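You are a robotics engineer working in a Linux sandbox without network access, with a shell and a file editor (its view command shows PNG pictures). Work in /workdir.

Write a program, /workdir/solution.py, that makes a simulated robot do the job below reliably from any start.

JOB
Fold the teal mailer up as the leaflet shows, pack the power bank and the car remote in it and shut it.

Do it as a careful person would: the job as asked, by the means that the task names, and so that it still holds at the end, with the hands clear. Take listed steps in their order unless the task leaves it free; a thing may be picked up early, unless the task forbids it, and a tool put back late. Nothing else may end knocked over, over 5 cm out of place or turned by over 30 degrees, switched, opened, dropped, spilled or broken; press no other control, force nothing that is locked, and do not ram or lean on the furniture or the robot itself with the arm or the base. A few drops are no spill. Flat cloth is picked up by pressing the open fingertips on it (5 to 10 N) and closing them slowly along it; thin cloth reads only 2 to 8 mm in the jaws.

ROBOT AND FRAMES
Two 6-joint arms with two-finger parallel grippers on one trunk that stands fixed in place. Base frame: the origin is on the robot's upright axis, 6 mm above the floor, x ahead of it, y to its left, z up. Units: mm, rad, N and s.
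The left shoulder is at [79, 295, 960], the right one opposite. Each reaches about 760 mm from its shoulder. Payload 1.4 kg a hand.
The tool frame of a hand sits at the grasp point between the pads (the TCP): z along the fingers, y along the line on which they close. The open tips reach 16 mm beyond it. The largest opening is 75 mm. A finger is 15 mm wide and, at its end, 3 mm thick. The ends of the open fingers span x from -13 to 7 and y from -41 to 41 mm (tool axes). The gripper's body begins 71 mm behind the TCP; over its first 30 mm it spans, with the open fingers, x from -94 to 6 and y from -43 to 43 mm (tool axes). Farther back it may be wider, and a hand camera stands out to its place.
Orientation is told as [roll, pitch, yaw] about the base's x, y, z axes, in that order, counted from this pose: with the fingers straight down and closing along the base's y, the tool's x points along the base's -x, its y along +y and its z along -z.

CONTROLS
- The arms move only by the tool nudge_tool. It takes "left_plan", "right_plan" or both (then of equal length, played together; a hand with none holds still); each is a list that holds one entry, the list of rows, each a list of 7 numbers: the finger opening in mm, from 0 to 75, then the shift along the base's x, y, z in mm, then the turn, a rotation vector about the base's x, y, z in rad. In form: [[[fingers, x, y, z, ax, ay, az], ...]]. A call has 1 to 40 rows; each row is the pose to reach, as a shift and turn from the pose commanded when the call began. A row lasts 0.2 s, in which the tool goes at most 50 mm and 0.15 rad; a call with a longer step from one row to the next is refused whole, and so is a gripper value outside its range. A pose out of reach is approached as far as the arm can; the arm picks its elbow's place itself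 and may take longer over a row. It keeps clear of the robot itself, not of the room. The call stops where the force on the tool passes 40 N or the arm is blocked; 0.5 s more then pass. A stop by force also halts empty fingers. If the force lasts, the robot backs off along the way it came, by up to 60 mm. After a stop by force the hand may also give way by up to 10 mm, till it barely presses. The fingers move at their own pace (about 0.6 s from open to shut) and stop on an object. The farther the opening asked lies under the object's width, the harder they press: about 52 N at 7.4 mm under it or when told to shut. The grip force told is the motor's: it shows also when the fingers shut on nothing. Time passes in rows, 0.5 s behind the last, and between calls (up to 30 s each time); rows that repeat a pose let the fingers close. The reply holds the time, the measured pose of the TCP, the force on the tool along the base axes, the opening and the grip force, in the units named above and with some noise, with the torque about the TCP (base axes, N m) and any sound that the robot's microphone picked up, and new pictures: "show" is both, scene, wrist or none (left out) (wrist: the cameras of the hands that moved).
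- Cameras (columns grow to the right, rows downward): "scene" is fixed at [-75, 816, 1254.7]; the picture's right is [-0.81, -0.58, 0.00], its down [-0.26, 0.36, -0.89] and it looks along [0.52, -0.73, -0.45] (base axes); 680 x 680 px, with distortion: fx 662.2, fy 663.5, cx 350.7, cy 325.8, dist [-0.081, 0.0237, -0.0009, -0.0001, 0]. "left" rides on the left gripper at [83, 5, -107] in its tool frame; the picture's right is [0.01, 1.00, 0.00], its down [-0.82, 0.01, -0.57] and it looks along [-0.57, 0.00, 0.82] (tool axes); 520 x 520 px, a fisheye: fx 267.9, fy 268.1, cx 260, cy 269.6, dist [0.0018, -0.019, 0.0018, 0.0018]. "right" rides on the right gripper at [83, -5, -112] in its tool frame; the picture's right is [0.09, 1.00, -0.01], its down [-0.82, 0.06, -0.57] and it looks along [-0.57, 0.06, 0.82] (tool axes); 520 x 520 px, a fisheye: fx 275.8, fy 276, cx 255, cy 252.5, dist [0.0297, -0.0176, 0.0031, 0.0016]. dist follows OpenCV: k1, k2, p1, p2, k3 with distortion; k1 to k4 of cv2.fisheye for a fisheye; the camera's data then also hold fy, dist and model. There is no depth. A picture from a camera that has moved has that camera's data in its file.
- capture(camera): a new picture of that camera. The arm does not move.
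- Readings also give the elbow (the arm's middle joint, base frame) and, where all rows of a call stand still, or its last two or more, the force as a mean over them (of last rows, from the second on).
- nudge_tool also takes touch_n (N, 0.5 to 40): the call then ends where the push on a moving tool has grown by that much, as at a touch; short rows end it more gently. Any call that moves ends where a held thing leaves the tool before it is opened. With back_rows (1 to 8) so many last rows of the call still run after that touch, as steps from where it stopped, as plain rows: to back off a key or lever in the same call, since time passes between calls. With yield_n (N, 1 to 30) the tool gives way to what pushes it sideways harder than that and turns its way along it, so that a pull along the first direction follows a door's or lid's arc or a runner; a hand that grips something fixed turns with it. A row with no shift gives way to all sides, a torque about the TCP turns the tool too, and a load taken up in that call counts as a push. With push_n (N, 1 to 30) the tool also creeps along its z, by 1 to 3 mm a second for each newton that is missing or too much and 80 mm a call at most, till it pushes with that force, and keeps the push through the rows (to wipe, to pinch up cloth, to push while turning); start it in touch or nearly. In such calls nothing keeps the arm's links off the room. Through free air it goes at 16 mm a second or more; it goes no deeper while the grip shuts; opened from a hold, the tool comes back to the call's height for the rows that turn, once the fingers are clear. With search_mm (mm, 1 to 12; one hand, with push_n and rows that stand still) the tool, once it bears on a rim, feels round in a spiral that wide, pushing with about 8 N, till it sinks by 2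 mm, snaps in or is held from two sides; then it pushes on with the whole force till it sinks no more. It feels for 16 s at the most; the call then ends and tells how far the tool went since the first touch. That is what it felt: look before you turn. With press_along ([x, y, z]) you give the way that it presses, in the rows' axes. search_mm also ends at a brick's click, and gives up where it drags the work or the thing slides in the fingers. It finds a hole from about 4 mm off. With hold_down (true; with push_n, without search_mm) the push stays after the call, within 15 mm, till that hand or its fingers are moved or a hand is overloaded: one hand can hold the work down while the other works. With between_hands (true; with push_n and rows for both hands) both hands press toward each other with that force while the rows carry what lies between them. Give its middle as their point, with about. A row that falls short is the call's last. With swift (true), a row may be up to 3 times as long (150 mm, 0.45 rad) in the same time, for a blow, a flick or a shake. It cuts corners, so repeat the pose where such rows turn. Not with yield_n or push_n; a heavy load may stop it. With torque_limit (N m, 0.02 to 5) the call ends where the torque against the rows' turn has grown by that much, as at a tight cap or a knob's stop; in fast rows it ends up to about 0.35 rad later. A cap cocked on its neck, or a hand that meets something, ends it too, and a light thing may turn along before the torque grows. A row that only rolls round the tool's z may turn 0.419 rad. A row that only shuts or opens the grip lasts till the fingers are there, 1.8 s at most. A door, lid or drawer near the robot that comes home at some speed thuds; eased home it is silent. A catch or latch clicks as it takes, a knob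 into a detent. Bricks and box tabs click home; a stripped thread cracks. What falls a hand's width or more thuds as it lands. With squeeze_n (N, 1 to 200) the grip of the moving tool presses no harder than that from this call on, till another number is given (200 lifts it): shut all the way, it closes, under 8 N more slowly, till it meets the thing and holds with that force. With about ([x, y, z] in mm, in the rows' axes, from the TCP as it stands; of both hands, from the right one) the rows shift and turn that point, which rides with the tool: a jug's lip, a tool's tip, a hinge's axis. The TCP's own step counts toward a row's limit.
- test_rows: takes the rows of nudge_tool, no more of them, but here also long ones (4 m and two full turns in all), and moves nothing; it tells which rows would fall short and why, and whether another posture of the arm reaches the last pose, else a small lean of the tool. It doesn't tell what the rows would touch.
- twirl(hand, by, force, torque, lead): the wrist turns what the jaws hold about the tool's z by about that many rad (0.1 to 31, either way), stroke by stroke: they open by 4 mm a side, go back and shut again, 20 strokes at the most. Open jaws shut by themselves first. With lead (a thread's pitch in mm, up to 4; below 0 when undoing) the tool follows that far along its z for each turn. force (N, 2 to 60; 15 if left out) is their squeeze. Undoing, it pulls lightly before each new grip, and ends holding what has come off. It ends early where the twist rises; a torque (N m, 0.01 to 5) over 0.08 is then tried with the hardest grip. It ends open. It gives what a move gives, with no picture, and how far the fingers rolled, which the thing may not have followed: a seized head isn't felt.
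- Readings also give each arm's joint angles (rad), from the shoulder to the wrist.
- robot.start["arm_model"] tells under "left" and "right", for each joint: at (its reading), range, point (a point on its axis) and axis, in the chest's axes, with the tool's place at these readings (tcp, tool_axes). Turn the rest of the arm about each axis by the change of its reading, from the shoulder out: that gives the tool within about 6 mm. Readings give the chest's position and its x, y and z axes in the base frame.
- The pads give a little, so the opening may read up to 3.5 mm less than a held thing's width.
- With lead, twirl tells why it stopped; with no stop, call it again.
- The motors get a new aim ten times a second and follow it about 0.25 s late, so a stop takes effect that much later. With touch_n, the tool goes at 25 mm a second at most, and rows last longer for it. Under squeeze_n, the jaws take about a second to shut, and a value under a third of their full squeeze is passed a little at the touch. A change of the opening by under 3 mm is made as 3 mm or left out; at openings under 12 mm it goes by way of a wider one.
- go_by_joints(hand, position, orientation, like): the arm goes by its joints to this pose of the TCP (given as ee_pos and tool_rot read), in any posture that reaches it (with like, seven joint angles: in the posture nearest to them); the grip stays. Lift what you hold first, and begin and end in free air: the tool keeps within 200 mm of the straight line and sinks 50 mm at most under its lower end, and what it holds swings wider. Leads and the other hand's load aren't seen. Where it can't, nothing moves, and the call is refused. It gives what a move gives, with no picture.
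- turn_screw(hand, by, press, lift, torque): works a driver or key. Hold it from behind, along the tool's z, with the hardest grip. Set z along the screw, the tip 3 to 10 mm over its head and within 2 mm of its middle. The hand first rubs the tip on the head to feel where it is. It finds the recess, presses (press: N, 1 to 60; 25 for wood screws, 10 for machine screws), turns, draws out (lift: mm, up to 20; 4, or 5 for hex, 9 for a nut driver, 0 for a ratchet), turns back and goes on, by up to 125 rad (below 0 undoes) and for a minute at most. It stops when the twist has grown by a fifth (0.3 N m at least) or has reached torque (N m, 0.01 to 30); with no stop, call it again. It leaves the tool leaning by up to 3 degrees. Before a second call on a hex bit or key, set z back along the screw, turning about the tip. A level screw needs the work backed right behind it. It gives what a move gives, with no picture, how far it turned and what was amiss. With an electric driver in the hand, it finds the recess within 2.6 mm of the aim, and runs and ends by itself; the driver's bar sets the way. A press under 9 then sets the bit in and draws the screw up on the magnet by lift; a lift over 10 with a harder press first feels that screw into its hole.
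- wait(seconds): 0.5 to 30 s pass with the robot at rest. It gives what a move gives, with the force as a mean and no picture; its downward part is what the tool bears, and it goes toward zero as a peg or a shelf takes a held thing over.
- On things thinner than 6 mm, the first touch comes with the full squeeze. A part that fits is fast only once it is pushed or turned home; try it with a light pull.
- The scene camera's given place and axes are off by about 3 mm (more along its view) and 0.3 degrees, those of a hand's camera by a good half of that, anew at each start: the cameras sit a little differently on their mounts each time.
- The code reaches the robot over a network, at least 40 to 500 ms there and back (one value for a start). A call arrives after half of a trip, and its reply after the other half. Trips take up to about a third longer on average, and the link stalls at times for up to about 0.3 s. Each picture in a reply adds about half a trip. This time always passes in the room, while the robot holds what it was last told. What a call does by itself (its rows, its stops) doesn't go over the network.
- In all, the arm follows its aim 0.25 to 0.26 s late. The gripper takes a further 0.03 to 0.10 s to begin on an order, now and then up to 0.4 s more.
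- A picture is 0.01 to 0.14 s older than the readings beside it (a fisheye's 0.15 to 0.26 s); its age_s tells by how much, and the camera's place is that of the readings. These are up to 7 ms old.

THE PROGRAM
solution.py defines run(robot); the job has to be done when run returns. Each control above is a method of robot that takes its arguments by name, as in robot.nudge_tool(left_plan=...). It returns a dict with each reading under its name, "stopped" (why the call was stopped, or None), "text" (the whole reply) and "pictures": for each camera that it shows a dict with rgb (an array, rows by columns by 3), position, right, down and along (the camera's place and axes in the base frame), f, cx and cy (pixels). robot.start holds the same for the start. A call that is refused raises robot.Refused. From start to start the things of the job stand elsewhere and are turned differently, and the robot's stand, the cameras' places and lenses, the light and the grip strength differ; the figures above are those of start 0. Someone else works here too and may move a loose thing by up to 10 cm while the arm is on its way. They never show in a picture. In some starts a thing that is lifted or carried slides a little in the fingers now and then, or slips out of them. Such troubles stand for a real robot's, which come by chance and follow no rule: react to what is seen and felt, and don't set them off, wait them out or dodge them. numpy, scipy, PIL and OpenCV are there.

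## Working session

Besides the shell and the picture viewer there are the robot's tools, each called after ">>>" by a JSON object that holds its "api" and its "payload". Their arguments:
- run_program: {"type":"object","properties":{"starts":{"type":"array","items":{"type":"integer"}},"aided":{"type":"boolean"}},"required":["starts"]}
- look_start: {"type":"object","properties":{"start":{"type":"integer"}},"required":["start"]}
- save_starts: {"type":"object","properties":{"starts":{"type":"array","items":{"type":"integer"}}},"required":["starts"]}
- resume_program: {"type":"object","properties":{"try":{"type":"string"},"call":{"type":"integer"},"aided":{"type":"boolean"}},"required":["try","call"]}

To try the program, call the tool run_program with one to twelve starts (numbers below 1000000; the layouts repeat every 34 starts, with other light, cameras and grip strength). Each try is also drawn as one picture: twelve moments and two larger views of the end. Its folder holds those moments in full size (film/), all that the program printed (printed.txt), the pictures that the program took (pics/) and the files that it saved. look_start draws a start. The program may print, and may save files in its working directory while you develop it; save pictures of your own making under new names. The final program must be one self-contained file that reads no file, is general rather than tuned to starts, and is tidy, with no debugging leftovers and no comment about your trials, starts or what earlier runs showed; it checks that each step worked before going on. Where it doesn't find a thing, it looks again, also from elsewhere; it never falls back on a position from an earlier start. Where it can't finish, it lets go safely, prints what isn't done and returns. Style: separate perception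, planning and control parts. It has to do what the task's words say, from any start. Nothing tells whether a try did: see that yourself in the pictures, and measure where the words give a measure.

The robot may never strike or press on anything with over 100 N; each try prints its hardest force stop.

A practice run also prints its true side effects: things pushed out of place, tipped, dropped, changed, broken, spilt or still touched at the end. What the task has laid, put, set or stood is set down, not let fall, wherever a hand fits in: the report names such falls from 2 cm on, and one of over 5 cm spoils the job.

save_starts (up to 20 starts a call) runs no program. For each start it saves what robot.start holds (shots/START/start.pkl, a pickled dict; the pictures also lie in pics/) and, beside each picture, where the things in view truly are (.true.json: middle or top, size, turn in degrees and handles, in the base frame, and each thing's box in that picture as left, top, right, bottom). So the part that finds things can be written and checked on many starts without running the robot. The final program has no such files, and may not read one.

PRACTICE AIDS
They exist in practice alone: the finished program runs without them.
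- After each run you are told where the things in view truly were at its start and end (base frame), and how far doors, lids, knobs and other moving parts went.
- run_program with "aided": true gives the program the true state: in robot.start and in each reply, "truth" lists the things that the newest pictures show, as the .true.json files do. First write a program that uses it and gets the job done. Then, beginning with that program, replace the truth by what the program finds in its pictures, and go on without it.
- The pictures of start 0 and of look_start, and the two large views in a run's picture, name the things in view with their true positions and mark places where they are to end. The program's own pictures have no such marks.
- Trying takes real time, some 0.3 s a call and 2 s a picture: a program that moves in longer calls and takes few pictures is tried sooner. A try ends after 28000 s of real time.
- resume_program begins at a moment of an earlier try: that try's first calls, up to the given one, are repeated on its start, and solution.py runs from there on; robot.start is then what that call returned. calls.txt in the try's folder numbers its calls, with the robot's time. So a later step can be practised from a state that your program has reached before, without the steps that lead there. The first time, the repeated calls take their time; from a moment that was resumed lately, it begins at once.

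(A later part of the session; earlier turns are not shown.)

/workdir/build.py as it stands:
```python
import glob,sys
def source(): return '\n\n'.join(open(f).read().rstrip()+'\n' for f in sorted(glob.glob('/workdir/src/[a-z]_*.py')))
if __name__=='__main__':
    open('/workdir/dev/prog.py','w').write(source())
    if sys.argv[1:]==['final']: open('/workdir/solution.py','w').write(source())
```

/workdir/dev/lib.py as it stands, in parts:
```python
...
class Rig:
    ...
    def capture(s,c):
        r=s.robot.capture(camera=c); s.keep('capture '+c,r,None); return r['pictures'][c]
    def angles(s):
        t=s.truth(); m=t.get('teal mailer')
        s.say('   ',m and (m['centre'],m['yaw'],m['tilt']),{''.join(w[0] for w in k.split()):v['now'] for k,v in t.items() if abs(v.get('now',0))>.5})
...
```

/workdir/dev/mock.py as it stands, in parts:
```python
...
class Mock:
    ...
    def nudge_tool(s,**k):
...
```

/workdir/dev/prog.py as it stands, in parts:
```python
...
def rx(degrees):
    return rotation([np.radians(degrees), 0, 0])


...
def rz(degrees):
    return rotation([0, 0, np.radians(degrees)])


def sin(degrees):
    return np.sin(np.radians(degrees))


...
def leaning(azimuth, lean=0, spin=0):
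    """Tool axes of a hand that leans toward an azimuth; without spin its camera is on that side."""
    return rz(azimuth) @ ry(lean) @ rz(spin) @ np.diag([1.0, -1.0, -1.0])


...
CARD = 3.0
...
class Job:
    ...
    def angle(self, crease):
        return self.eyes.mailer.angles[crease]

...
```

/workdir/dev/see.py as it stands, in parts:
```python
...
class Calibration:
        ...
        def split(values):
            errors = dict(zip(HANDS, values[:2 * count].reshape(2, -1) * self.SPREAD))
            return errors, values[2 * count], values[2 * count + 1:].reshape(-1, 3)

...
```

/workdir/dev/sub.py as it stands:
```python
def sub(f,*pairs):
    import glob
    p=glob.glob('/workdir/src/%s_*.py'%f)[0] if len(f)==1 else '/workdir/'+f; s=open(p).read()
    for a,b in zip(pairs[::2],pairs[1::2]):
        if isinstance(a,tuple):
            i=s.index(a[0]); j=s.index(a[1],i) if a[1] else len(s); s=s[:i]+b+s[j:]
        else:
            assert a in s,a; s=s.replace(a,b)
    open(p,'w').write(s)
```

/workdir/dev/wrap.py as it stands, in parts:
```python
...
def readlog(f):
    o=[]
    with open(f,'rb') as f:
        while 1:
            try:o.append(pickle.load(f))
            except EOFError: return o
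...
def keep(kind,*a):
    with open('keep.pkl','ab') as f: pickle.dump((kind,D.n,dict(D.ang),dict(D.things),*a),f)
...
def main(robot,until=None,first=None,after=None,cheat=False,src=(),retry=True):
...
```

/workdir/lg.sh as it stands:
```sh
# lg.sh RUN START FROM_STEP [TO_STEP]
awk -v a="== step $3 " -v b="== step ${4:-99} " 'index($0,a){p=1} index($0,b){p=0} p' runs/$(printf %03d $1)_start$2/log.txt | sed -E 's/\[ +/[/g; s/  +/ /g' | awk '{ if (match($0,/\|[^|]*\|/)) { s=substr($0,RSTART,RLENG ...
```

```bash
cd /workdir && cat > dev/t30.py <<'E'
import glob,re,numpy as np
for f in sorted(glob.glob('runs/*/log.txt')):
    if int(f[5:8])<83: continue
    t=open(f).read()
    if '== step 11' not in t: continue
    cov=[l for l in t.splitlines() if 'COVERED' in l]
    if not cov: continue
    ends={}
    for m in re.finditer(r"\('(power bank|car remote)', array\(\[([^\]]*)\]\), (-?\d+), (\d+), \[([^\]]*)\]",cov[-1]):
        p=np.array([float(x) for x in m[2].split(',')]); a=np.radians(float(m[3])); s=[float(x) for x in m[5].split(',')]
        e=abs(p[0])+abs(np.cos(a))*s[0]/2+abs(np.sin(a))*s[1]/2
        ends['r' if p[0]>0 else 'l']=(m[1][:1],round(e,1),p[1])
    last=t.splitlines()[-1]
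    g=lambda k:re.search("'%s': (-?\d+)"%k,last)[1]
    u=t[t.index('== step 9'):] if '== step 9' in t else t
    print(f[5:-8],'L',ends.get('l'),'R',ends.get('r'),'lid',g('lid'),'lw',g('lw'),'rw',g('rw'),' '.join(re.findall(r'[lr]w=\d+\(\d+\)',u)))
E
python3 dev/t30.py 2>&1 | sed 's/np.float64//g'; cat src/b_shapes.py | sed -n 1,75p
```

```text
/workdir/dev/t30.py:14: SyntaxWarning: invalid escape sequence '\d'
  g=lambda k:re.search("'%s': (-?\d+)"%k,last)[1]
083_start0 L ('p', (63.8), (12.0)) R ('c', (62.1), (-2.0)) lid 91 lw 96 rw 92 rw=73(74) lw=95(96) rw=171(172) rw=106(104) rw=91(92)
083_start30 L ('c', (66.0), (2.0)) R ('p', (66.8), (11.0)) lid 91 lw 93 rw 93 rw=73(74) lw=93(93) rw=171(172) rw=105(104) rw=94(93)
085_start1 L ('c', (65.6), (-3.0)) R ('p', (64.3), (12.0)) lid 91 lw 93 rw 91 rw=69(70) lw=93(93) rw=171(172) rw=102(104) rw=91(91)
085_start12 L ('c', (65.1), (2.0)) R ('p', (61.3), (9.0)) lid 91 lw 91 rw 92 rw=73(73) lw=90(91) rw=171(172) rw=105(104) rw=93(92)
085_start2 L ('p', (68.8), (11.0)) R ('c', (63.7), (-3.0)) lid 91 lw 90 rw 91 rw=72(73) lw=89(90) rw=171(172) rw=108(104) rw=89(91)
085_start4 L ('c', (67.2), (2.0)) R ('p', (67.4), (11.0)) lid 91 lw 96 rw 93 rw=72(74) lw=95(96) rw=171(172) rw=100(104) rw=91(93)
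085_start6 L ('c', (68.3), (0.0)) R ('p', (65.9), (13.0)) lid 91 lw 93 rw 93 rw=74(75) lw=93(93) rw=171(172) rw=103(104) rw=93(93)
086_start113 L ('c', (62.0), (2.0)) R ('p', (64.8), (9.0)) lid 91 lw 95 rw 90 rw=70(71) lw=94(95) rw=171(172) rw=107(104) rw=90(90)
086_start184 L ('c', (69.6), (1.0)) R ('p', (67.4), (14.0)) lid 91 lw 93 rw 93 rw=73(74) lw=93(93) rw=171(172) rw=100(104) rw=92(93)
086_start220 L ('c', (67.7), (1.0)) R ('p', (66.9), (13.0)) lid 40 lw 91 rw 92 rw=74(76) lw=90(91) rw=171(172) rw=104(104) rw=92(92) rw=98(92) rw=86(92) rw=85(92)
086_start241 L ('c', (63.6), (3.0)) R ('p', (65.3), (12.0)) lid 91 lw 90 rw 92 rw=73(74) lw=89(90) rw=171(172) rw=103(104) rw=92(92)
086_start289 L ('c', (66.1), (-1.0)) R ('p', (69.4), (12.0)) lid 91 lw 92 rw 93 rw=74(75) lw=92(92) rw=171(172) rw=107(104) rw=92(93)
086_start43 L ('p', (69.9), (15.0)) R ('c', (71.7), (6.0)) lid 91 lw 94 rw 92 rw=71(72) lw=93(94) rw=171(172) rw=105(104) rw=93(92)
086_start78 L ('p', (61.4), (10.0)) R ('c', (63.1), (-1.0)) lid 91 lw 92 rw 92 rw=72(74) lw=91(92) rw=171(172) rw=105(104) rw=93(92)
091_start358 L ('c', (70.2), (1.0)) R ('p', (66.8), (14.0)) lid 91 lw 92 rw 93 rw=74(74) lw=91(92) rw=171(172) rw=106(104) rw=94(93)
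091_start393 L ('c', (67.1), (-2.0)) R ('p', (64.4), (12.0)) lid 91 lw 96 rw 93 rw=75(75) lw=95(96) rw=171(172) rw=103(104) rw=93(93)
091_start428 L ('c', (72.3), (3.0)) R ('p', (70.8), (13.0)) lid 91 lw 94 rw 94 rw=73(74) lw=93(94) rw=171(172) rw=106(104) rw=93(94)
091_start463 L ('p', (68.4), (13.0)) R ('c', (69.0), (2.0)) lid 91 lw 93 rw 92 rw=72(73) lw=92(93) rw=171(172) rw=105(104) rw=93(92)
091_start499 L ('p', (62.8), (12.0)) R ('c', (64.4), (-2.0)) lid 91 lw 93 rw 93 rw=73(74) lw=93(93) rw=171(172) rw=105(104) rw=94(93)
091_start569 L ('p', (63.4), (11.0)) R ('c', (65.0), (-5.0)) lid 91 lw 92 rw 93 rw=71(72) lw=92(92) rw=171(172) rw=104(104) rw=93(93)
091_start604 L ('c', (67.7), (2.0)) R ('p', (67.8), (12.0)) lid 91 lw 92 rw 94 rw=74(75) lw=91(92) rw=171(172) rw=104(104) rw=94(94) lw=97(92) lw=97(92)
091_start639 L ('p', (65.9), (12.0)) R ('c', (61.5), (-3.0)) lid 91 lw 96 rw 93 rw=72(72) lw=96(97) rw=171(172) rw=106(104) rw=91(93)
091_start675 L ('p', (66.7), (10.0)) R ('c', (67.5), (-4.0)) lid 91 lw 96 rw 91 rw=72(73) lw=95(96) rw=171(172) rw=105(104) rw=92(91)
093_start1014 L ('p', (61.9), (10.0)) R ('c', (65.0), (-2.0)) lid 91 lw 92 rw 93 rw=71(72) lw=91(92) rw=171(172) rw=106(104) rw=92(93)
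093_start1044 L ('c', (68.2), (3.0)) R ('p', (68.8), (12.0)) lid 91 lw 93 rw 93 rw=73(74) lw=96(96) rw=171(172) rw=103(104) rw=92(93) lw=93(93)
093_start745 L ('p', (63.2), (10.0)) R ('c', (65.8), (-1.0)) lid 91 lw 92 rw 93 rw=75(76) lw=92(92) rw=171(172) rw=105(104) rw=93(93)
093_start780 L ('c', (68.9), (3.0)) R ('p', (67.9), (13.0)) lid 91 lw 91 rw 92 rw=74(76) lw=97(97) rw=171(172) rw=105(104) rw=91(92) lw=91(91)
093_start815 L ('p', (59.9), (10.0)) R ('c', (65.3), (3.0)) lid 91 lw 94 rw 93 rw=74(75) lw=93(94) rw=171(172) rw=107(104) rw=91(93)
093_start821 L ('c', (63.7), (1.0)) R ('p', (64.8), (12.0)) lid 91 lw 91 rw 94 rw=73(74) lw=96(97) rw=171(172) rw=104(104) rw=94(94) lw=92(91)
093_start857 L ('p', (59.3), (11.0)) R ('c', (61.2), (-1.0)) lid 91 lw 93 rw 92 rw=75(75) lw=93(93) rw=171(172) rw=104(104) rw=94(92)
093_start892 L ('p', (62.9), (14.0)) R ('c', (70.9), (-3.0)) lid 91 lw 92 rw 92 rw=71(72) lw=97(98) rw=171(172) rw=105(104) rw=93(92) lw=92(92) lw=97(92)
093_start933 L ('p', (68.4), (12.0)) R ('c', (68.5), (-1.0)) lid 91 lw 93 rw 90 rw=72(73) lw=93(93) rw=171(172) rw=103(104) rw=91(90)
093_start974 L ('c', (64.6), (3.0)) R ('p', (63.9), (9.0)) lid 91 lw 94 rw 91 rw=74(75) lw=93(94) rw=171(172) rw=104(104) rw=90(91)
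098_start758606 L ('c', (67.2), (6.0)) R ('p', (69.4), (13.0)) lid 91 lw 91 rw 92 rw=73(74) lw=91(91) rw=171(172) rw=108(104) rw=90(92) lw=96(91) lw=96(91)
100_start43 L ('p', (68.9), (16.0)) R ('c', (70.7), (2.0)) lid 91 lw 94 rw 92 rw=72(74) lw=98(99) rw=171(172) rw=105(104) rw=93(92) lw=94(94)
100_start6 L ('c', (68.7), (-3.0)) R ('p', (66.8), (12.0)) lid 91 lw 95 rw 94 rw=73(74) lw=95(95) rw=171(172) rw=105(104) rw=93(94)
100_start758606 L ('c', (66.6), (3.0)) R ('p', (69.9), (13.0)) lid 91 lw 89 rw 92 rw=73(75) lw=88(89) rw=171(172) rw=110(104) rw=89(92) lw=94(89) lw=94(89)
100_start780 L ('c', (68.2), (3.0)) R ('p', (68.4), (13.0)) lid 91 lw 92 rw 91 rw=74(75) lw=92(92) rw=171(172) rw=103(104) rw=90(91)
100_start979490 L ('c', (68.0), (0.0)) R ('p', (68.4), (14.0)) lid 91 lw 94 rw 93 rw=75(76) lw=94(94) rw=171(172) rw=106(104) rw=92(93)
106_start253814 L ('c', (66.6), (1.0)) R ('p', (67.9), (13.0)) lid 91 lw 94 rw 94 rw=72(73) lw=93(94) rw=171(172) rw=107(104) rw=94(94)
109_start65595 L ('p', (68.9), (14.0)) R ('c', (70.7), (4.0)) lid 91 lw 96 rw 91 rw=72(73) lw=95(96) rw=171(172) rw=105(104) rw=90(91)
# ================================================================ shapes
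# The mailer's frame has its origin in the middle of the floor panel, x to the box's right and y toward the lid.

CARD = 3.0
WALL = 58.0
FRONT, BACK, SIDE = -52.5, 52.5, 88.3
EAR, WING, LID, TUCK, TUCK_END = 85.0, 77.5, 110.5, 212.3, 264.0

Panel = namedtuple('Panel', 'parent point axis outline')
Mailer = namedtuple('Mailer', 'place angles')


def blank_panels():
    """Each panel's parent, crease and outline in the flat blank."""
    def whole(half):
        return half + [(-x, y) for x, y in half[::-1]]

    found = {
        'floor': (None, (0, 0), (1, 0), whole([(SIDE, FRONT), (SIDE, BACK)])),
        'front': ('floor', (0, FRONT), (-1, 0),
                  whole([(3, -101), (7, -103.5), (9.2, -106.6), (10, -LID), (EAR, -LID), (EAR, FRONT)])),
        'back': ('floor', (0, BACK), (1, 0), whole([(EAR, BACK), (EAR, LID)])),
        'lid': ('back', (0, LID), (1, 0), whole([(WING, LID), (WING, TUCK)])),
        'tuck': ('lid', (0, TUCK), (1, 0),
                 whole([(72.8, TUCK), (72.8, 243), (71, 251), (67, 257.5), (61, 262), (53, TUCK_END)])),
    }
    ear = [(EAR, 55.5), (131, 55.5), (133.5, 58), (133.5, 92.2), (109, 106.8), (EAR, 108.5)]
    for name, s in ((LEFT, -1), (RIGHT, 1)):
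        for part, parent, crease, outline in (
                ('front ear', 'front', EAR, [(x, -y) for x, y in ear[::-1]]),
                ('back ear', 'back', EAR, ear),
                ('outer', 'floor', SIDE, [(SIDE, -54), (146.3, -54), (146.3, 54), (SIDE, 54)]),
                ('top', name + ' outer', 146.3, [(146.3, -50), (153.2, -50), (153.2, 50), (146.3, 50)]),
                ('inner', name + ' top', 153.2, [(153.2, -49.7), (209.2, -46.7), (209.2, 46.7), (153.2, 49.7)]),
                ('wing', 'lid', WING, [(WING, 112.5), (92, 117.2), (106, 127.6), (117.3, 141.6), (126.2, 156.3),
                                       (126.2, 188.6), (WING, 205.9)])):
            found[name + ' ' + part] = (parent, (s * crease, 0), (0, -s), [(s * x, y) for x, y in outline][::s])
    return {name: Panel(parent, np.r_[point, 0.0], np.r_[axis, 0.0], np.c_[outline, np.zeros(len(outline))])
            for name, (parent, point, axis, outline) in found.items()}


PANELS = blank_panels()
FLAT = dict.fromkeys(PANELS, 0.0)
LATCHED = {'front ear': 90, 'back ear': 90, 'outer': 90, 'top': 80, 'inner': 99}
SHUT = {**dict.fromkeys(PANELS, 90.0), 'floor': 0.0}


def unfold(mailer):
    """For each panel, the transform from the flat blank to where the panel is."""
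    placed = {None: mailer.place}
    for name, panel in PANELS.items():
        turn = rotation(panel.axis * np.radians(mailer.angles[name]))
        placed[name] = placed[panel.parent] @ pose(turn, panel.point - turn @ panel.point)
    return np.array([placed[name] for name in PANELS])


def carried(placed, owners, points):
    """Points of the flat blank, each taken along by the panel that it belongs to."""
    return np.einsum('nij,nj->ni', placed[owners, :3, :3], points) + placed[owners, :3, 3]


def hangs_on(name, crease):
    return name is not None and (name == crease or hangs_on(PANELS[name].parent, crease))


class Blank:
    """The flat blank as a raster of panel numbers, and as points on its faces and along its panels' rims."""

    CELL, HALF = 0.5, 600

    def __init__(self):
        self.raster = np.full((2 * self.HALF, 2 * self.HALF), -1, np.int16)
        rims = []
        for number, panel in enumerate(PANELS.values()):
            cv2.fillPoly(self.raster, [self.cells(panel.outline)], number)
```

```bash
cd /workdir && cat > solution.py <<'E'
def run(robot):
    def tell(r):
        print(r['time'], r['left_ee_pos'], r['left_force'])
        for cam in ('scene',):
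            for t in robot.capture(camera=cam)['truth']:
                if any(k in t['name'] for k in ('wing', 'lid', 'tuck', 'bank')) or t['name'] == 'teal mailer':
                    print('   ', t['name'], t.get('centre'), t.get('now', t.get('yaw')))
    tell(robot.start)
    for i in range(4):
        r = robot.nudge_tool(left_plan=[[[70, 0, 0, -2, 0, 0, 0]] * 5])
        tell(r)
        if r['left_force'][2] > 30: break
E
cat src/c_control.py
```

```text
# ================================================================ control

class Arm:
    """Kinematics of one arm, with the errors that separate its true pose from the one it reads."""

    JOINTS = [0, 1, 3, 4, 5, 6]
    STIFFNESS = np.array([400, 400, 400, 14, 14, 10]) * 1e3

    def __init__(self, model, chest):
        self.zero = np.array(model['at'])[self.JOINTS]
        self.limits = np.array(model['range'])[self.JOINTS]
        self.points = np.array(model['point'])[self.JOINTS] + chest
        axes = np.array(model['axis'])[self.JOINTS]
        self.axes = axes / np.linalg.norm(axes, axis=1, keepdims=True)
        u, _, v = np.linalg.svd(np.array(model['tool_axes']).T)
        self.tool = pose(u @ v, np.array(model['tcp']) + chest)
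        self.errors = np.zeros(17)

    @staticmethod
    def deviation(joints, errors):
        """True minus read joint angles: six offsets, the sag of four joints under their load, and the wrist's play."""
        upper, fore, hand = np.cumsum(joints[1:4])
        levers = np.sin([upper, fore - 0.24, hand]) * [1, 0.8, 0.3 * np.sin(joints[4])]
        sag = errors[6:9] * np.cumsum(levers[::-1])[::-1] * [0.5, 1, 3] + [0, 0, errors[9] * np.tanh(levers[2] / 0.04)]
        return errors[:6] + [0, *sag, errors[10] * np.cos(hand) * np.cos(joints[4]), 0]

    def mounting(self, errors):
        """The transform from the arm's nominal place to its true one."""
        shoulder = pose(place=self.points[0])
        return displaced(shoulder, errors[11:17]) @ inverse(shoulder)

    def forward(self, joints):
        """The tool's pose, and each joint's point and axis."""
        link, points, axes = np.eye(4), [], []
        for point, axis, angle in zip(self.points, self.axes, joints - self.zero):
            points.append(apply(link, point))
            axes.append(link[:3, :3] @ axis)
            turn = rotation(axis * angle)
            link = link @ pose(turn, point - turn @ point)
        return link @ self.tool, np.array(points), np.array(axes)

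    def linearised(self, joints):
        """The tool's pose and its Jacobian."""
        tool, points, axes = self.forward(joints)
        return tool, np.vstack([np.cross(axes, tool[:3, 3] - points).T, axes.T])

    def solve(self, goal, joints):
        """Joint angles for a pose, or None."""
        weight = np.array([1, 1, 1, 200, 200, 200.0])
        for _ in range(30):
            tool, jacobian = self.linearised(joints)
            error, jacobian = difference(goal, tool) * weight, jacobian * weight[:, None]
            if np.linalg.norm(error) < 0.03:
                return joints
            step = np.linalg.solve(jacobian.T @ jacobian + 10 * np.eye(6), jacobian.T @ error)
            joints = np.clip(joints + step * min(1, 0.4 / np.abs(step).max()), *(self.limits + [-0.15, 0.15]).T)
        return None

    def true_pose(self, joints, errors):
        return self.mounting(errors) @ self.forward(joints + self.deviation(joints, errors))[0]

    def posture(self, way, joints, margin):
        """The joint angles to order so that the tool truly stands as the way says and exerts its force, or None."""
        true = self.solve(inverse(self.mounting(self.errors)) @ way.pose, joints)
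        if true is None:
            return None
        joints = true - self.deviation(true - self.deviation(true, self.errors), self.errors)
        if way.force is not None:
            joints = joints + self.linearised(true)[1].T @ way.force / self.STIFFNESS
        within = (joints > self.limits[:, 0] + margin) & (joints < self.limits[:, 1] - margin)
        return joints if within.all() else None

    def command(self, way, joints):
        """The pose to order and its joint angles; at the edge of the arm's reach the hand leans about its tip."""
        pivot = pose(place=apply(way.pose, tip()))
        across = rz(bearing(pivot[:3, 3] - self.points[0])) @ [0, -1, 0]
        for lean, axis in itertools.product((0, 2, 4, 7, 10, 14, 19, 25), (across, -across, UP, DOWN)):
            leant = pivot @ pose(rotation(axis * np.radians(lean))) @ inverse(pivot) @ way.pose
            found = self.posture(way._replace(pose=leant), joints, 0.02)
            if found is not None:
                return self.forward(found)[0], found
        raise Halted('%s is out of reach' % way.pose[:3, 3].round())


class Rig:
    """Moves the hands along ways given as true poses in the base frame."""

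    MOST_ROWS = 40

    def __init__(self, robot):
        self.robot, self.reply = robot, robot.start
        chest = np.array([0, 0, round(robot.start['chest position'][2])])
        self.arms = {hand: Arm(robot.start['arm_model'][hand], chest) for hand in HANDS}
        self.ordered = {hand: self.read_pose(hand) for hand in HANDS}
        self.jaws = {hand: min(75.0, self.opening(hand)) for hand in HANDS}
        self.rests = dict.fromkeys(HANDS, np.inf)
        self.clicks = 0

    def read_pose(self, hand):
        roll, pitch, yaw = np.degrees(self.reply[hand + '_tool_rot'])
        return pose(rz(yaw) @ ry(pitch) @ rx(roll) @ leaning(180), self.reply[hand + '_ee_pos'])

    def joints(self, hand):
        """The joint angles, refined by the tool's pose, which reads more steadily."""
        rough = np.array(self.reply[hand + '_joint angles'])[Arm.JOINTS]
        exact = self.arms[hand].solve(self.read_pose(hand), rough)
        return rough if exact is None else exact

    def true_pose(self, hand):
        return self.arms[hand].true_pose(self.joints(hand), self.arms[hand].errors)

    def opening(self, hand):
        return max(0.0, self.reply[hand + '_opening'])

    def push(self, hand):
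        return np.linalg.norm(self.reply[hand + '_force'])

    def picture(self, hand):
        self.reply = {**self.reply, **self.robot.capture(camera=hand)}
        return self.reply['pictures'][hand]

    def reaches(self, hand, ways, margin=0.06):
        joints = np.array([0, 0.8, 1.3, 0.8, 1.57, 0])
        for way in ways:
            joints = self.arms[hand].posture(way, joints, margin)
            if joints is None or meets_trunk(apply(way.pose, HAND)):
                return False
        return True

    def azimuth(self, hand, point):
        """The bearing from a point to a hand's shoulder."""
        return bearing(self.arms[hand].points[0] - point)

    def rows(self, plans, speed, turn):
        """Poses and openings, row by row; the hands pass their n-th ways together and keep clear of the trunk."""
        rows = {hand: [(self.ordered[hand], self.jaws[hand])] for hand in plans}
        joints = {hand: self.joints(hand) for hand in plans}
        for index in range(max(map(len, plans.values()))):
            legs, count = {}, 1
            for hand, ways in plans.items():
                way, (start, opening) = ways[min(index, len(ways) - 1)], rows[hand][-1]
                while meets_trunk(apply(way.pose, HAND)):
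                    way = way._replace(pose=shifted(way.pose, [3, 0, 0]))
                goal, joints[hand] = self.arms[hand].command(way, joints[hand])
                step = difference(goal, start)
                legs[hand] = start, step, opening, 0 if way.opening is None else way.opening - opening
                count = max(count, np.linalg.norm(step[:3]) / speed, np.linalg.norm(step[3:]) / turn)
            for part in np.linspace(0, 1, int(np.ceil(count)) + 1)[1:]:
                for hand, (start, step, opening, wider) in legs.items():
                    rows[hand].append((displaced(start, step * part), np.clip(opening + wider * part, 0, 75)))
        return {hand: rows[hand][1:] for hand in plans}

    def send(self, rows, options):
        """One call of the robot; gives what cut it short, or None."""
        orders = {hand + '_plan': [[[float(opening), *difference(goal, self.ordered[hand]).tolist()]
                                    for goal, opening in some]] for hand, some in rows.items()}
        loaded = [hand for hand in HANDS if self.push(hand) > 12]
        try:
            self.reply = self.robot.nudge_tool(**orders, **options)
        except self.robot.Refused as refusal:
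            raise Halted(str(refusal)) from None
        self.clicks += len(re.findall(r'\bclick\b', self.reply['text']))
        for hand, some in rows.items():
            self.ordered[hand], self.jaws[hand] = some[-1]
        trouble = self.reply['stopped'] or next(
            (key + ' ' + str(told) for key, told in self.reply.items() if 'out of reach' in key), None)
        if trouble:
            self.ordered = {hand: self.read_pose(hand) for hand in HANDS}
            self.rests.update(dict.fromkeys(loaded if 'left the tool' in trouble else HANDS, 0))
        return trouble

    def recentre(self, hand):
        """A stop under load leaves the ordered pose in doubt; each rest in free air since then tells it better."""
        self.rests[hand] += 1
        ordered = self.ordered[hand]
        self.ordered[hand] = displaced(ordered, difference(self.read_pose(hand), ordered) / self.rests[hand])

    def run(self, plans, speed=30, turn=0.12, dwell=0, carrying=False, **options):
        """Follow a list of ways for each hand, at `speed` mm and `turn` rad a row, then stand for `dwell` rows.

        Card that slides off the fingers ends a call like a lost load; unless something is carried, the move goes on.
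        """
        rows = {hand: some + some[-1:] * dwell for hand, some in self.rows(plans, speed, turn).items()}
        stops = 0
        while any(rows.values()):
            still = {hand: [(self.ordered[hand], self.jaws[hand])] * max(map(len, rows.values())) for hand in HANDS}
            trouble = self.send({hand: some[:self.MOST_ROWS] for hand, some in rows.items()}, options)
            options = {}
            if not trouble:
                rows = {hand: some[self.MOST_ROWS:] for hand, some in rows.items()}
                continue
            stops += 1
            slid = re.search(r'row (\d+).*left the tool', trouble)
            if not slid or carrying or stops > 6:
                raise Halted(trouble)
            rows = {hand: self.rejoined(hand, some[int(slid[1]) - 1:] or some[-1:])
                    for hand, some in {**still, **rows}.items()}

    def rejoined(self, hand, rows):
        """The rows, led in from where the hand was stopped."""
        step = difference(rows[0][0], self.ordered[hand])
        return [(displaced(self.ordered[hand], step * part), rows[0][1]) for part in (1 / 3, 2 / 3)] + rows

    def move(self, hand, *ways, **options):
        self.run({hand: ways}, **options)

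    def rise(self, hands, height):
        """Take the pressure off the hands where they stand, and lift them."""
        self.run({hand: [Way(shifted(self.true_pose(hand), UP * z)) for z in (1, 12, height)] for hand in hands}, speed=20)
```

>>> {"api": "resume_program", "payload": {"try": "108_start65595", "call": 394, "aided": true}}

```text
start 65595: the program ran to its end; ended at 774 s after 5 calls; force stops 0; side effects: post box lid is still touched; picture: runs/110_start65595/film.png
truly, at the start (base frame, mm): teal mailer middle [463.0, 13.0, 751.0], turned -24.0 degrees; power bank middle [389.0, 336.0, 758.0], turned 144.0 degrees; teal mailer inside top [464.0, 17.0, 753.0], turned -24.0 degrees; car remote middle [431.0, -344.0, 757.0], turned 91.0 degrees; teal mailer left inner wall middle [297.0, 88.0, 751.0], turned to 0.0 degrees (shut 90.0, open 0.0); teal mailer left wall top middle [326.0, 75.0, 751.0], turned to 0.0 degrees (shut 90.0, open 0.0); teal mailer left outer wall middle [356.0, 62.0, 751.0], turned to -0.0 degrees (shut 90.0, open 0.0); teal mailer left front ear middle [331.0, -15.0, 751.0], turned to -0.0 degrees (shut 90.0, open 0.0); teal mailer left back ear middle [397.0, 131.0, 751.0], turned to 0.0 degrees (shut 90.0, open 0.0); teal mailer front wall middle [429.0, -61.0, 751.0], turned to 0.0 degrees (shut 90.0, open 0.0); teal mailer left lid wing middle [440.0, 201.0, 751.0], turned to 0.0 degrees (shut 90.0, open 0.0); teal mailer right front ear middle [528.0, -104.0, 751.0], turned to -0.0 degrees (shut 90.0, open 0.0); teal mailer back wall middle [496.0, 88.0, 751.0], turned to -0.0 degrees (shut 90.0, open 0.0); teal mailer lid middle [529.0, 161.0, 751.0], turned to -0.0 degrees (shut 90.0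, open 0.0); teal mailer right outer wall middle [570.0, -35.0, 751.0], turned to -0.0 degrees (shut 90.0, open 0.0); teal mailer right wall top middle [599.0, -48.0, 751.0], turned to 0.0 degrees (shut 90.0, open 0.0)
truly, at the end (base frame, mm): teal mailer middle [437.0, 17.0, 751.0], turned -90.0 degrees; power bank middle [448.0, 38.0, 761.0], turned 87.0 degrees; teal mailer inside top [441.0, 17.0, 753.0], turned -90.0 degrees; car remote middle [439.0, -35.0, 760.0], turned -1.0 degrees; teal mailer tuck flap middle [388.0, 17.0, 799.0], turned to 97.8 degrees (shut 90.0, open 0.0); teal mailer lid middle [439.0, 17.0, 817.0], turned to 80.3 degrees (shut 90.0, open 0.0); teal mailer front wall middle [385.0, 17.0, 780.0], turned to 89.5 degrees (shut 90.0, open 0.0); teal mailer left lid wing middle [436.0, 91.0, 796.0], turned to 97.9 degrees (shut 90.0, open 0.0); teal mailer right lid wing middle [434.0, -60.0, 796.0], turned to 91.7 degrees (shut 90.0, open 0.0); teal mailer left wall top middle [438.0, 102.0, 810.0], turned to 80.8 degrees (shut 90.0, open 0.0); teal mailer right wall top middle [437.0, -68.0, 810.0], turned to 82.1 degrees (shut 90.0, open 0.0); teal mailer left front ear middle [408.0, 102.0, 779.0], turned to 89.5 degrees (shut 90.0, open 0.0); teal mailer left inner wall middle [438.0, 98.0, 782.0], turned to 98.4 degrees (shut 90.0, open 0.0); teal mailer right inner wall middle [437.0, -65.0, 782.0], turned to 97.1 degrees (shut 90.0, open 0.0); teal mailer back wall middle [489.0, 16.0, 780.0], turned to 91.0 degrees (shut 90.0, open 0.0); teal mailer left outer wall middle [438.0, 105.0, 781.0], turned to 89.6 degrees (shut 90.0, open 0.0)
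truly, parts that move: teal mailer left inner wall turns from 90 (shut) to 0 (open) degrees: 0 at the start, 0 to 108 on the way, 98.4 at the end; teal mailer left wall top turns from 90 (shut) to 0 (open) degrees: 0 at the start, 0 to 98.1 on the way, 80.8 at the end; teal mailer left outer wall turns from 90 (shut) to 0 (open) degrees: -0 at the start, -0 to 90.7 on the way, 89.6 at the end; teal mailer left front ear turns from 90 (shut) to 0 (open) degrees: -0 at the start, -73.4 to 168 on the way, 89.5 at the end; teal mailer left back ear turns from 90 (shut) to 0 (open) degrees: 0 at the start, -47.7 to 166.7 on the way, 89.5 at the end; teal mailer front wall turns from 90 (shut) to 0 (open) degrees: 0 at the start, 0 to 159.7 on the way, 89.5 at the end; teal mailer left lid wing turns from 90 (shut) to 0 (open) degrees: 0 at the start, -15.2 to 164.9 on the way, 97.9 at the end; teal mailer right front ear turns from 90 (shut) to 0 (open) degrees: -0 at the start, -73.4 to 162.5 on the way, 89.5 at the end
770.0 [384.8, -2.0, 835.8] [-1.4, 2.5, 24.8]
    teal mailer [437.0, 17.0, 751.0] -90.0
    power bank [448.0, 39.0, 761.0] 87.0
    teal mailer tuck flap [388.0, 17.0, 799.0] 98.2
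    teal mailer lid [438.0, 17.0, 817.0] 80.0
    teal mailer left lid wing [435.0, 91.0, 796.0] 97.1
    teal mailer right lid wing [434.0, -60.0, 796.0] 91.7
771.8 [385.3, -1.7, 834.9] [-1.9, 1.9, 27.6]
    teal mailer [437.0, 17.0, 751.0] -90.0
    power bank [448.0, 39.0, 761.0] 87.0
    teal mailer tuck flap [388.0, 17.0, 799.0] 98.0
    teal mailer lid [438.0, 17.0, 817.0] 80.1
    teal mailer left lid wing [435.0, 91.0, 796.0] 97.4
    teal mailer right lid wing [434.0, -60.0, 796.0] 91.7
773.6 [385.4, -1.4, 834.5] [-2.5, 2.5, 31.4]
    teal mailer [437.0, 17.0, 751.0] -90.0
    power bank [448.0, 38.0, 761.0] 87.0
    teal mailer tuck flap [388.0, 17.0, 799.0] 97.8
    teal mailer lid [439.0, 17.0, 817.0] 80.3
    teal mailer left lid wing [436.0, 91.0, 796.0] 97.8
    teal mailer right lid wing [434.0, -60.0, 796.0] 91.7
```

```bash
cd /workdir && cat > dev/t31.py <<'E'
import sys; sys.path.insert(0,'/workdir/dev')
from wrap import *
E=[]
for f in sorted(glob.glob('runs/*/keep.pkl')):
    if int(f[5:8]) not in (91,93,100,106,109): continue
    o=[]
    for r in readlog(f):
        if r[0]!='follow': continue
        _,n,ang,things,views,before,worked,m,ok,h=r
        if len(views)==2 and 80<ang.get('left wing',0) and ang['lid']<20:
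            o.append('%.1f(%.1f) %.1f(%.1f)'%(m.angles['left wing'],ang['left wing'],m.angles['right wing'],ang['right wing']))
            E.append([m.angles[k]-ang[k] for k in ('left wing','right wing')]+[ang['right wing']])
    print(f[5:-9],' | '.join(o))
E=np.array(E); s=E[:,2]<100
print(E[s].mean(0),E[s].std(0),abs(E[s]).max(0))
E
python3 dev/t31.py; for d in runs/093_* runs/100_*; do grep COVERED $d/log.txt | tail -1 | sed -E 's/array//g; s/  +/ /g' | cut -c1-160; done; bash lg.sh 109 65595 8 9 | grep put_in
```

```text
091_start358 90.8(91.9) 106.3(103.6) | 91.4(91.9) 93.8(93.1)
091_start393 95.7(95.8) 103.1(103.6) | 95.5(95.8) 92.8(93.0)
091_start428 92.8(93.7) 105.8(103.6) | 93.8(93.7) 93.1(93.6)
091_start463 92.4(92.8) 104.9(103.6) | 92.7(92.8) 93.0(92.5)
091_start499 92.8(93.2) 105.2(103.6) | 93.1(93.2) 94.3(93.2)
091_start534 
091_start569 91.9(92.2) 103.8(103.6) | 92.0(92.2) 93.0(92.6)
091_start604 91.6(91.8) 103.8(103.6) | 91.6(91.8) 94.0(94.4)
091_start639 95.7(96.6) 106.2(103.6) | 95.1(96.6) 90.9(92.6)
091_start675 95.9(95.7) 105.1(103.6) | 96.6(95.7) 92.2(91.4)
093_start1014 91.1(91.7) 105.8(103.6) | 90.9(91.7) 92.0(92.7)
093_start1044 97.6(96.4) 103.3(103.6) | 97.8(96.4) 92.3(92.7) | 92.9(93.4) 90.6(92.7)
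093_start745 92.2(92.1) 104.5(103.6) | 93.0(92.1) 92.9(93.1)
093_start780 96.9(97.1) 105.2(103.6) | 97.5(97.1) 91.1(92.1) | 90.7(91.0) 89.6(92.1)
093_start815 92.2(94.0) 107.2(103.6) | 92.7(94.0) 90.9(93.0)
093_start821 97.5(96.7) 103.5(103.6) | 97.9(96.7) 93.7(94.0) | 92.0(91.2) 94.0(94.0)
093_start857 93.6(93.4) 104.5(103.6) | 93.2(93.4) 93.6(92.4)
093_start892 97.7(97.4) 104.6(103.6) | 97.8(97.4) 92.7(91.8) | 92.0(92.0) 92.9(91.8)
093_start933 92.9(93.1) 103.1(103.6) | 93.2(93.1) 91.3(90.2)
093_start974 93.1(93.9) 104.4(103.6) | 94.3(93.9) 90.4(90.8)
100_start43 98.1(99.0) 105.1(103.6) | 98.6(99.0) 93.0(91.6) | 93.6(94.1) 92.8(91.6)
100_start6 94.6(95.0) 104.7(103.6) | 94.9(95.0) 92.7(93.5)
100_start758606 86.4(88.7) 110.0(103.6) | 87.1(88.7) 88.6(91.5)
100_start780 93.0(92.4) 102.8(103.6) | 93.3(92.4) 90.3(91.0)
100_start979490 93.1(94.0) 105.9(103.6) | 93.9(94.0) 92.4(92.9)
106_start253814 92.9(93.5) 106.8(103.6) | 94.8(93.5) 93.8(93.9)
109_start65595 94.8(95.8) 105.1(103.6) | 94.2(95.8) 89.6(91.2)
[-0.  -0.3 92.5] [0.8 1.2 1. ] [ 1.6  2.9 94.4]
 COVERED 7072 ('power bank', ([-17., 10., 9.]), -2, 0, [88.0, 52.0, 15.0]) ('car remote', ([47., -2., 10.]), -90, 0, [73.0, 36.0, 16.0])
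 COVERED 8312 ('power bank', ([21., 12., 9.]), 3, 0, [93.0, 54.0, 16.0]) ('car remote', ([-48., 3., 10.]), -89, 0, [77.0, 39.0, 17.0])
 COVERED 7360 ('power bank', ([-17., 10., 10.]), -4, 0, [89.0, 52.0, 16.0]) ('car remote', ([46., -1., 10.]), 88, 0, [73.0, 37.0, 16.0])
 COVERED 8428 ('power bank', ([18., 13., 10.]), 3, 0, [97.0, 57.0, 16.0]) ('car remote', ([-49., 3., 10.]), -87, 0, [72.0, 36.0, 16.0])
 COVERED 7092 ('power bank', ([-16., 10., 9.]), -1, 0, [87.0, 51.0, 16.0]) ('car remote', ([46., 3., 10.]), 88, 0, [73.0, 36.0, 16.0])
 COVERED 7812 ('power bank', ([19., 12., 9.]), 3, 0, [89.0, 52.0, 16.0]) ('car remote', ([-44., 1., 9.]), -89, 0, [75.0, 38.0, 16.0])
 COVERED 6628 ('power bank', ([-16., 11., 10.]), -2, 0, [85.0, 50.0, 16.0]) ('car remote', ([43., -1., 10.]), 88, 0, [68.0, 34.0, 17.0])
 COVERED 8060 ('power bank', ([-14., 14., 9.]), -3, 0, [95.0, 56.0, 16.0]) ('car remote', ([51., -3., 9.]), 87, 0, [73.0, 36.0, 15.0])
 COVERED 8076 ('power bank', ([-19., 12., 10.]), -3, 0, [96.0, 56.0, 16.0]) ('car remote', ([50., -1., 10.]), -90, 0, [74.0, 37.0, 17.0])
 COVERED 7604 ('power bank', ([17., 9., 9.]), 2, 0, [92.0, 54.0, 15.0]) ('car remote', ([-46., 3., 10.]), -89, 0, [73.0, 36.0, 16.0])
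 COVERED 8512 ('power bank', ([-18., 16., 10.]), -4, 0, [98.0, 57.0, 16.0]) ('car remote', ([51., 2., 9.]), 89, 0, [76.0, 38.0, 15.0])
 COVERED 8236 ('power bank', ([18., 12., 10.]), 4, 0, [94.0, 55.0, 17.0]) ('car remote', ([-49., -3., 9.]), -89, 0, [76.0, 38.0, 16.0])
 COVERED 8332 ('power bank', ([20., 13., 10.]), 3, 0, [97.0, 57.0, 16.0]) ('car remote', ([-48., 3., 10.]), -89, 0, [72.0, 36.0, 16.0])
 COVERED 8484 ('power bank', ([18., 13., 10.]), 4, 0, [97.0, 57.0, 16.0]) ('car remote', ([-49., 3., 10.]), -88, 0, [72.0, 36.0, 16.0])
 COVERED 9520 ('power bank', ([17., 14., 9.]), 4, 0, [99.0, 58.0, 16.0]) ('car remote', ([-51., 0., 10.]), -90, 0, [68.0, 34.0, 17.0])
300 put_in+4 r e[1 0 1] F[-1 1 -1] o37/59 
301 put_in+5 r e[0 -1 -1] F[0 -1 1] o37/59 
302 put_in+7 r e[0 0 0] F[1 -1 1] o43/0 |452 4 y-90|
303 put_in+8 r e[0 -1 -1] F[-1 3 0] o43/0 
320 put_in+4 l e[-3 -2 -2] F[-3 -2 -1] o57/59 
321 put_in+5 l e[-2 0 0] F[-1 -1 0] o57/59 |445 6 y-87|
322 put_in+7 l e[-1 2 0] F[0 1 2] o62/0 |443 7 y-86|back=89
323 put_in+8 l e[-1 0 -2] F[0 1 -1] o62/0 
```

```bash
cd /workdir/dev && python3 - <<'E'
from sub import sub
sub('g',"self.angle(hand + ' wing') < 97","self.angle(hand + ' wing') < 93",
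    "spread(70 + 2 * attempt, 10)","spread(71 + 1.5 * attempt, 10)")
sub('f','''                              z + (CARD + height) / 2 + width / 2 * sin(roll)], rx(roll) @ leaning(0, grasp.lean), middle)''',
'''                              z + (CARD + height) / 2 + width / 2 * sin(roll)],
                             rz(-3) @ rx(roll) @ leaning(0, grasp.lean), middle)''')
E
cd /workdir && python3 build.py && cat > solution.py <<'E'
import sys; sys.path.insert(0,'/workdir/dev')
from wrap import main
def run(robot): main(robot)
E
python3 - <<'E'
import random,glob
used={int(d.split('start')[1]) for d in glob.glob('/workdir/runs/*_start*')}
import collections
c=collections.Counter(int(d.split('start')[1])%34 for d in glob.glob('/workdir/runs/*_start*') if int(d.split('/')[-1][:3])>=101 and int(d.split('/')[-1][:3]) in (101,102,108))
print(sorted(c.items()))
random.seed(111)
print([ (random.randrange(1000,29000)*34+l) for l in (9,18,20,21,32,5,11,3,26,15,2,29)])
E
```

```text
[(0, 1), (1, 1), (2, 1), (3, 1), (4, 2), (5, 1), (6, 1), (7, 1), (8, 1), (9, 1), (10, 1), (11, 1), (12, 1), (13, 1), (14, 1), (15, 1), (16, 1), (17, 1), (18, 1), (19, 1), (20, 1), (21, 1), (22, 1), (23, 1), (24, 1), (25, 1), (26, 1), (27, 1), (28, 1), (29, 1), (30, 1), (31, 1), (32, 1), (33, 1)]
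[955545, 271032, 386022, 584277, 250374, 476957, 498553, 721585, 938290, 222987, 735592, 249725]
```

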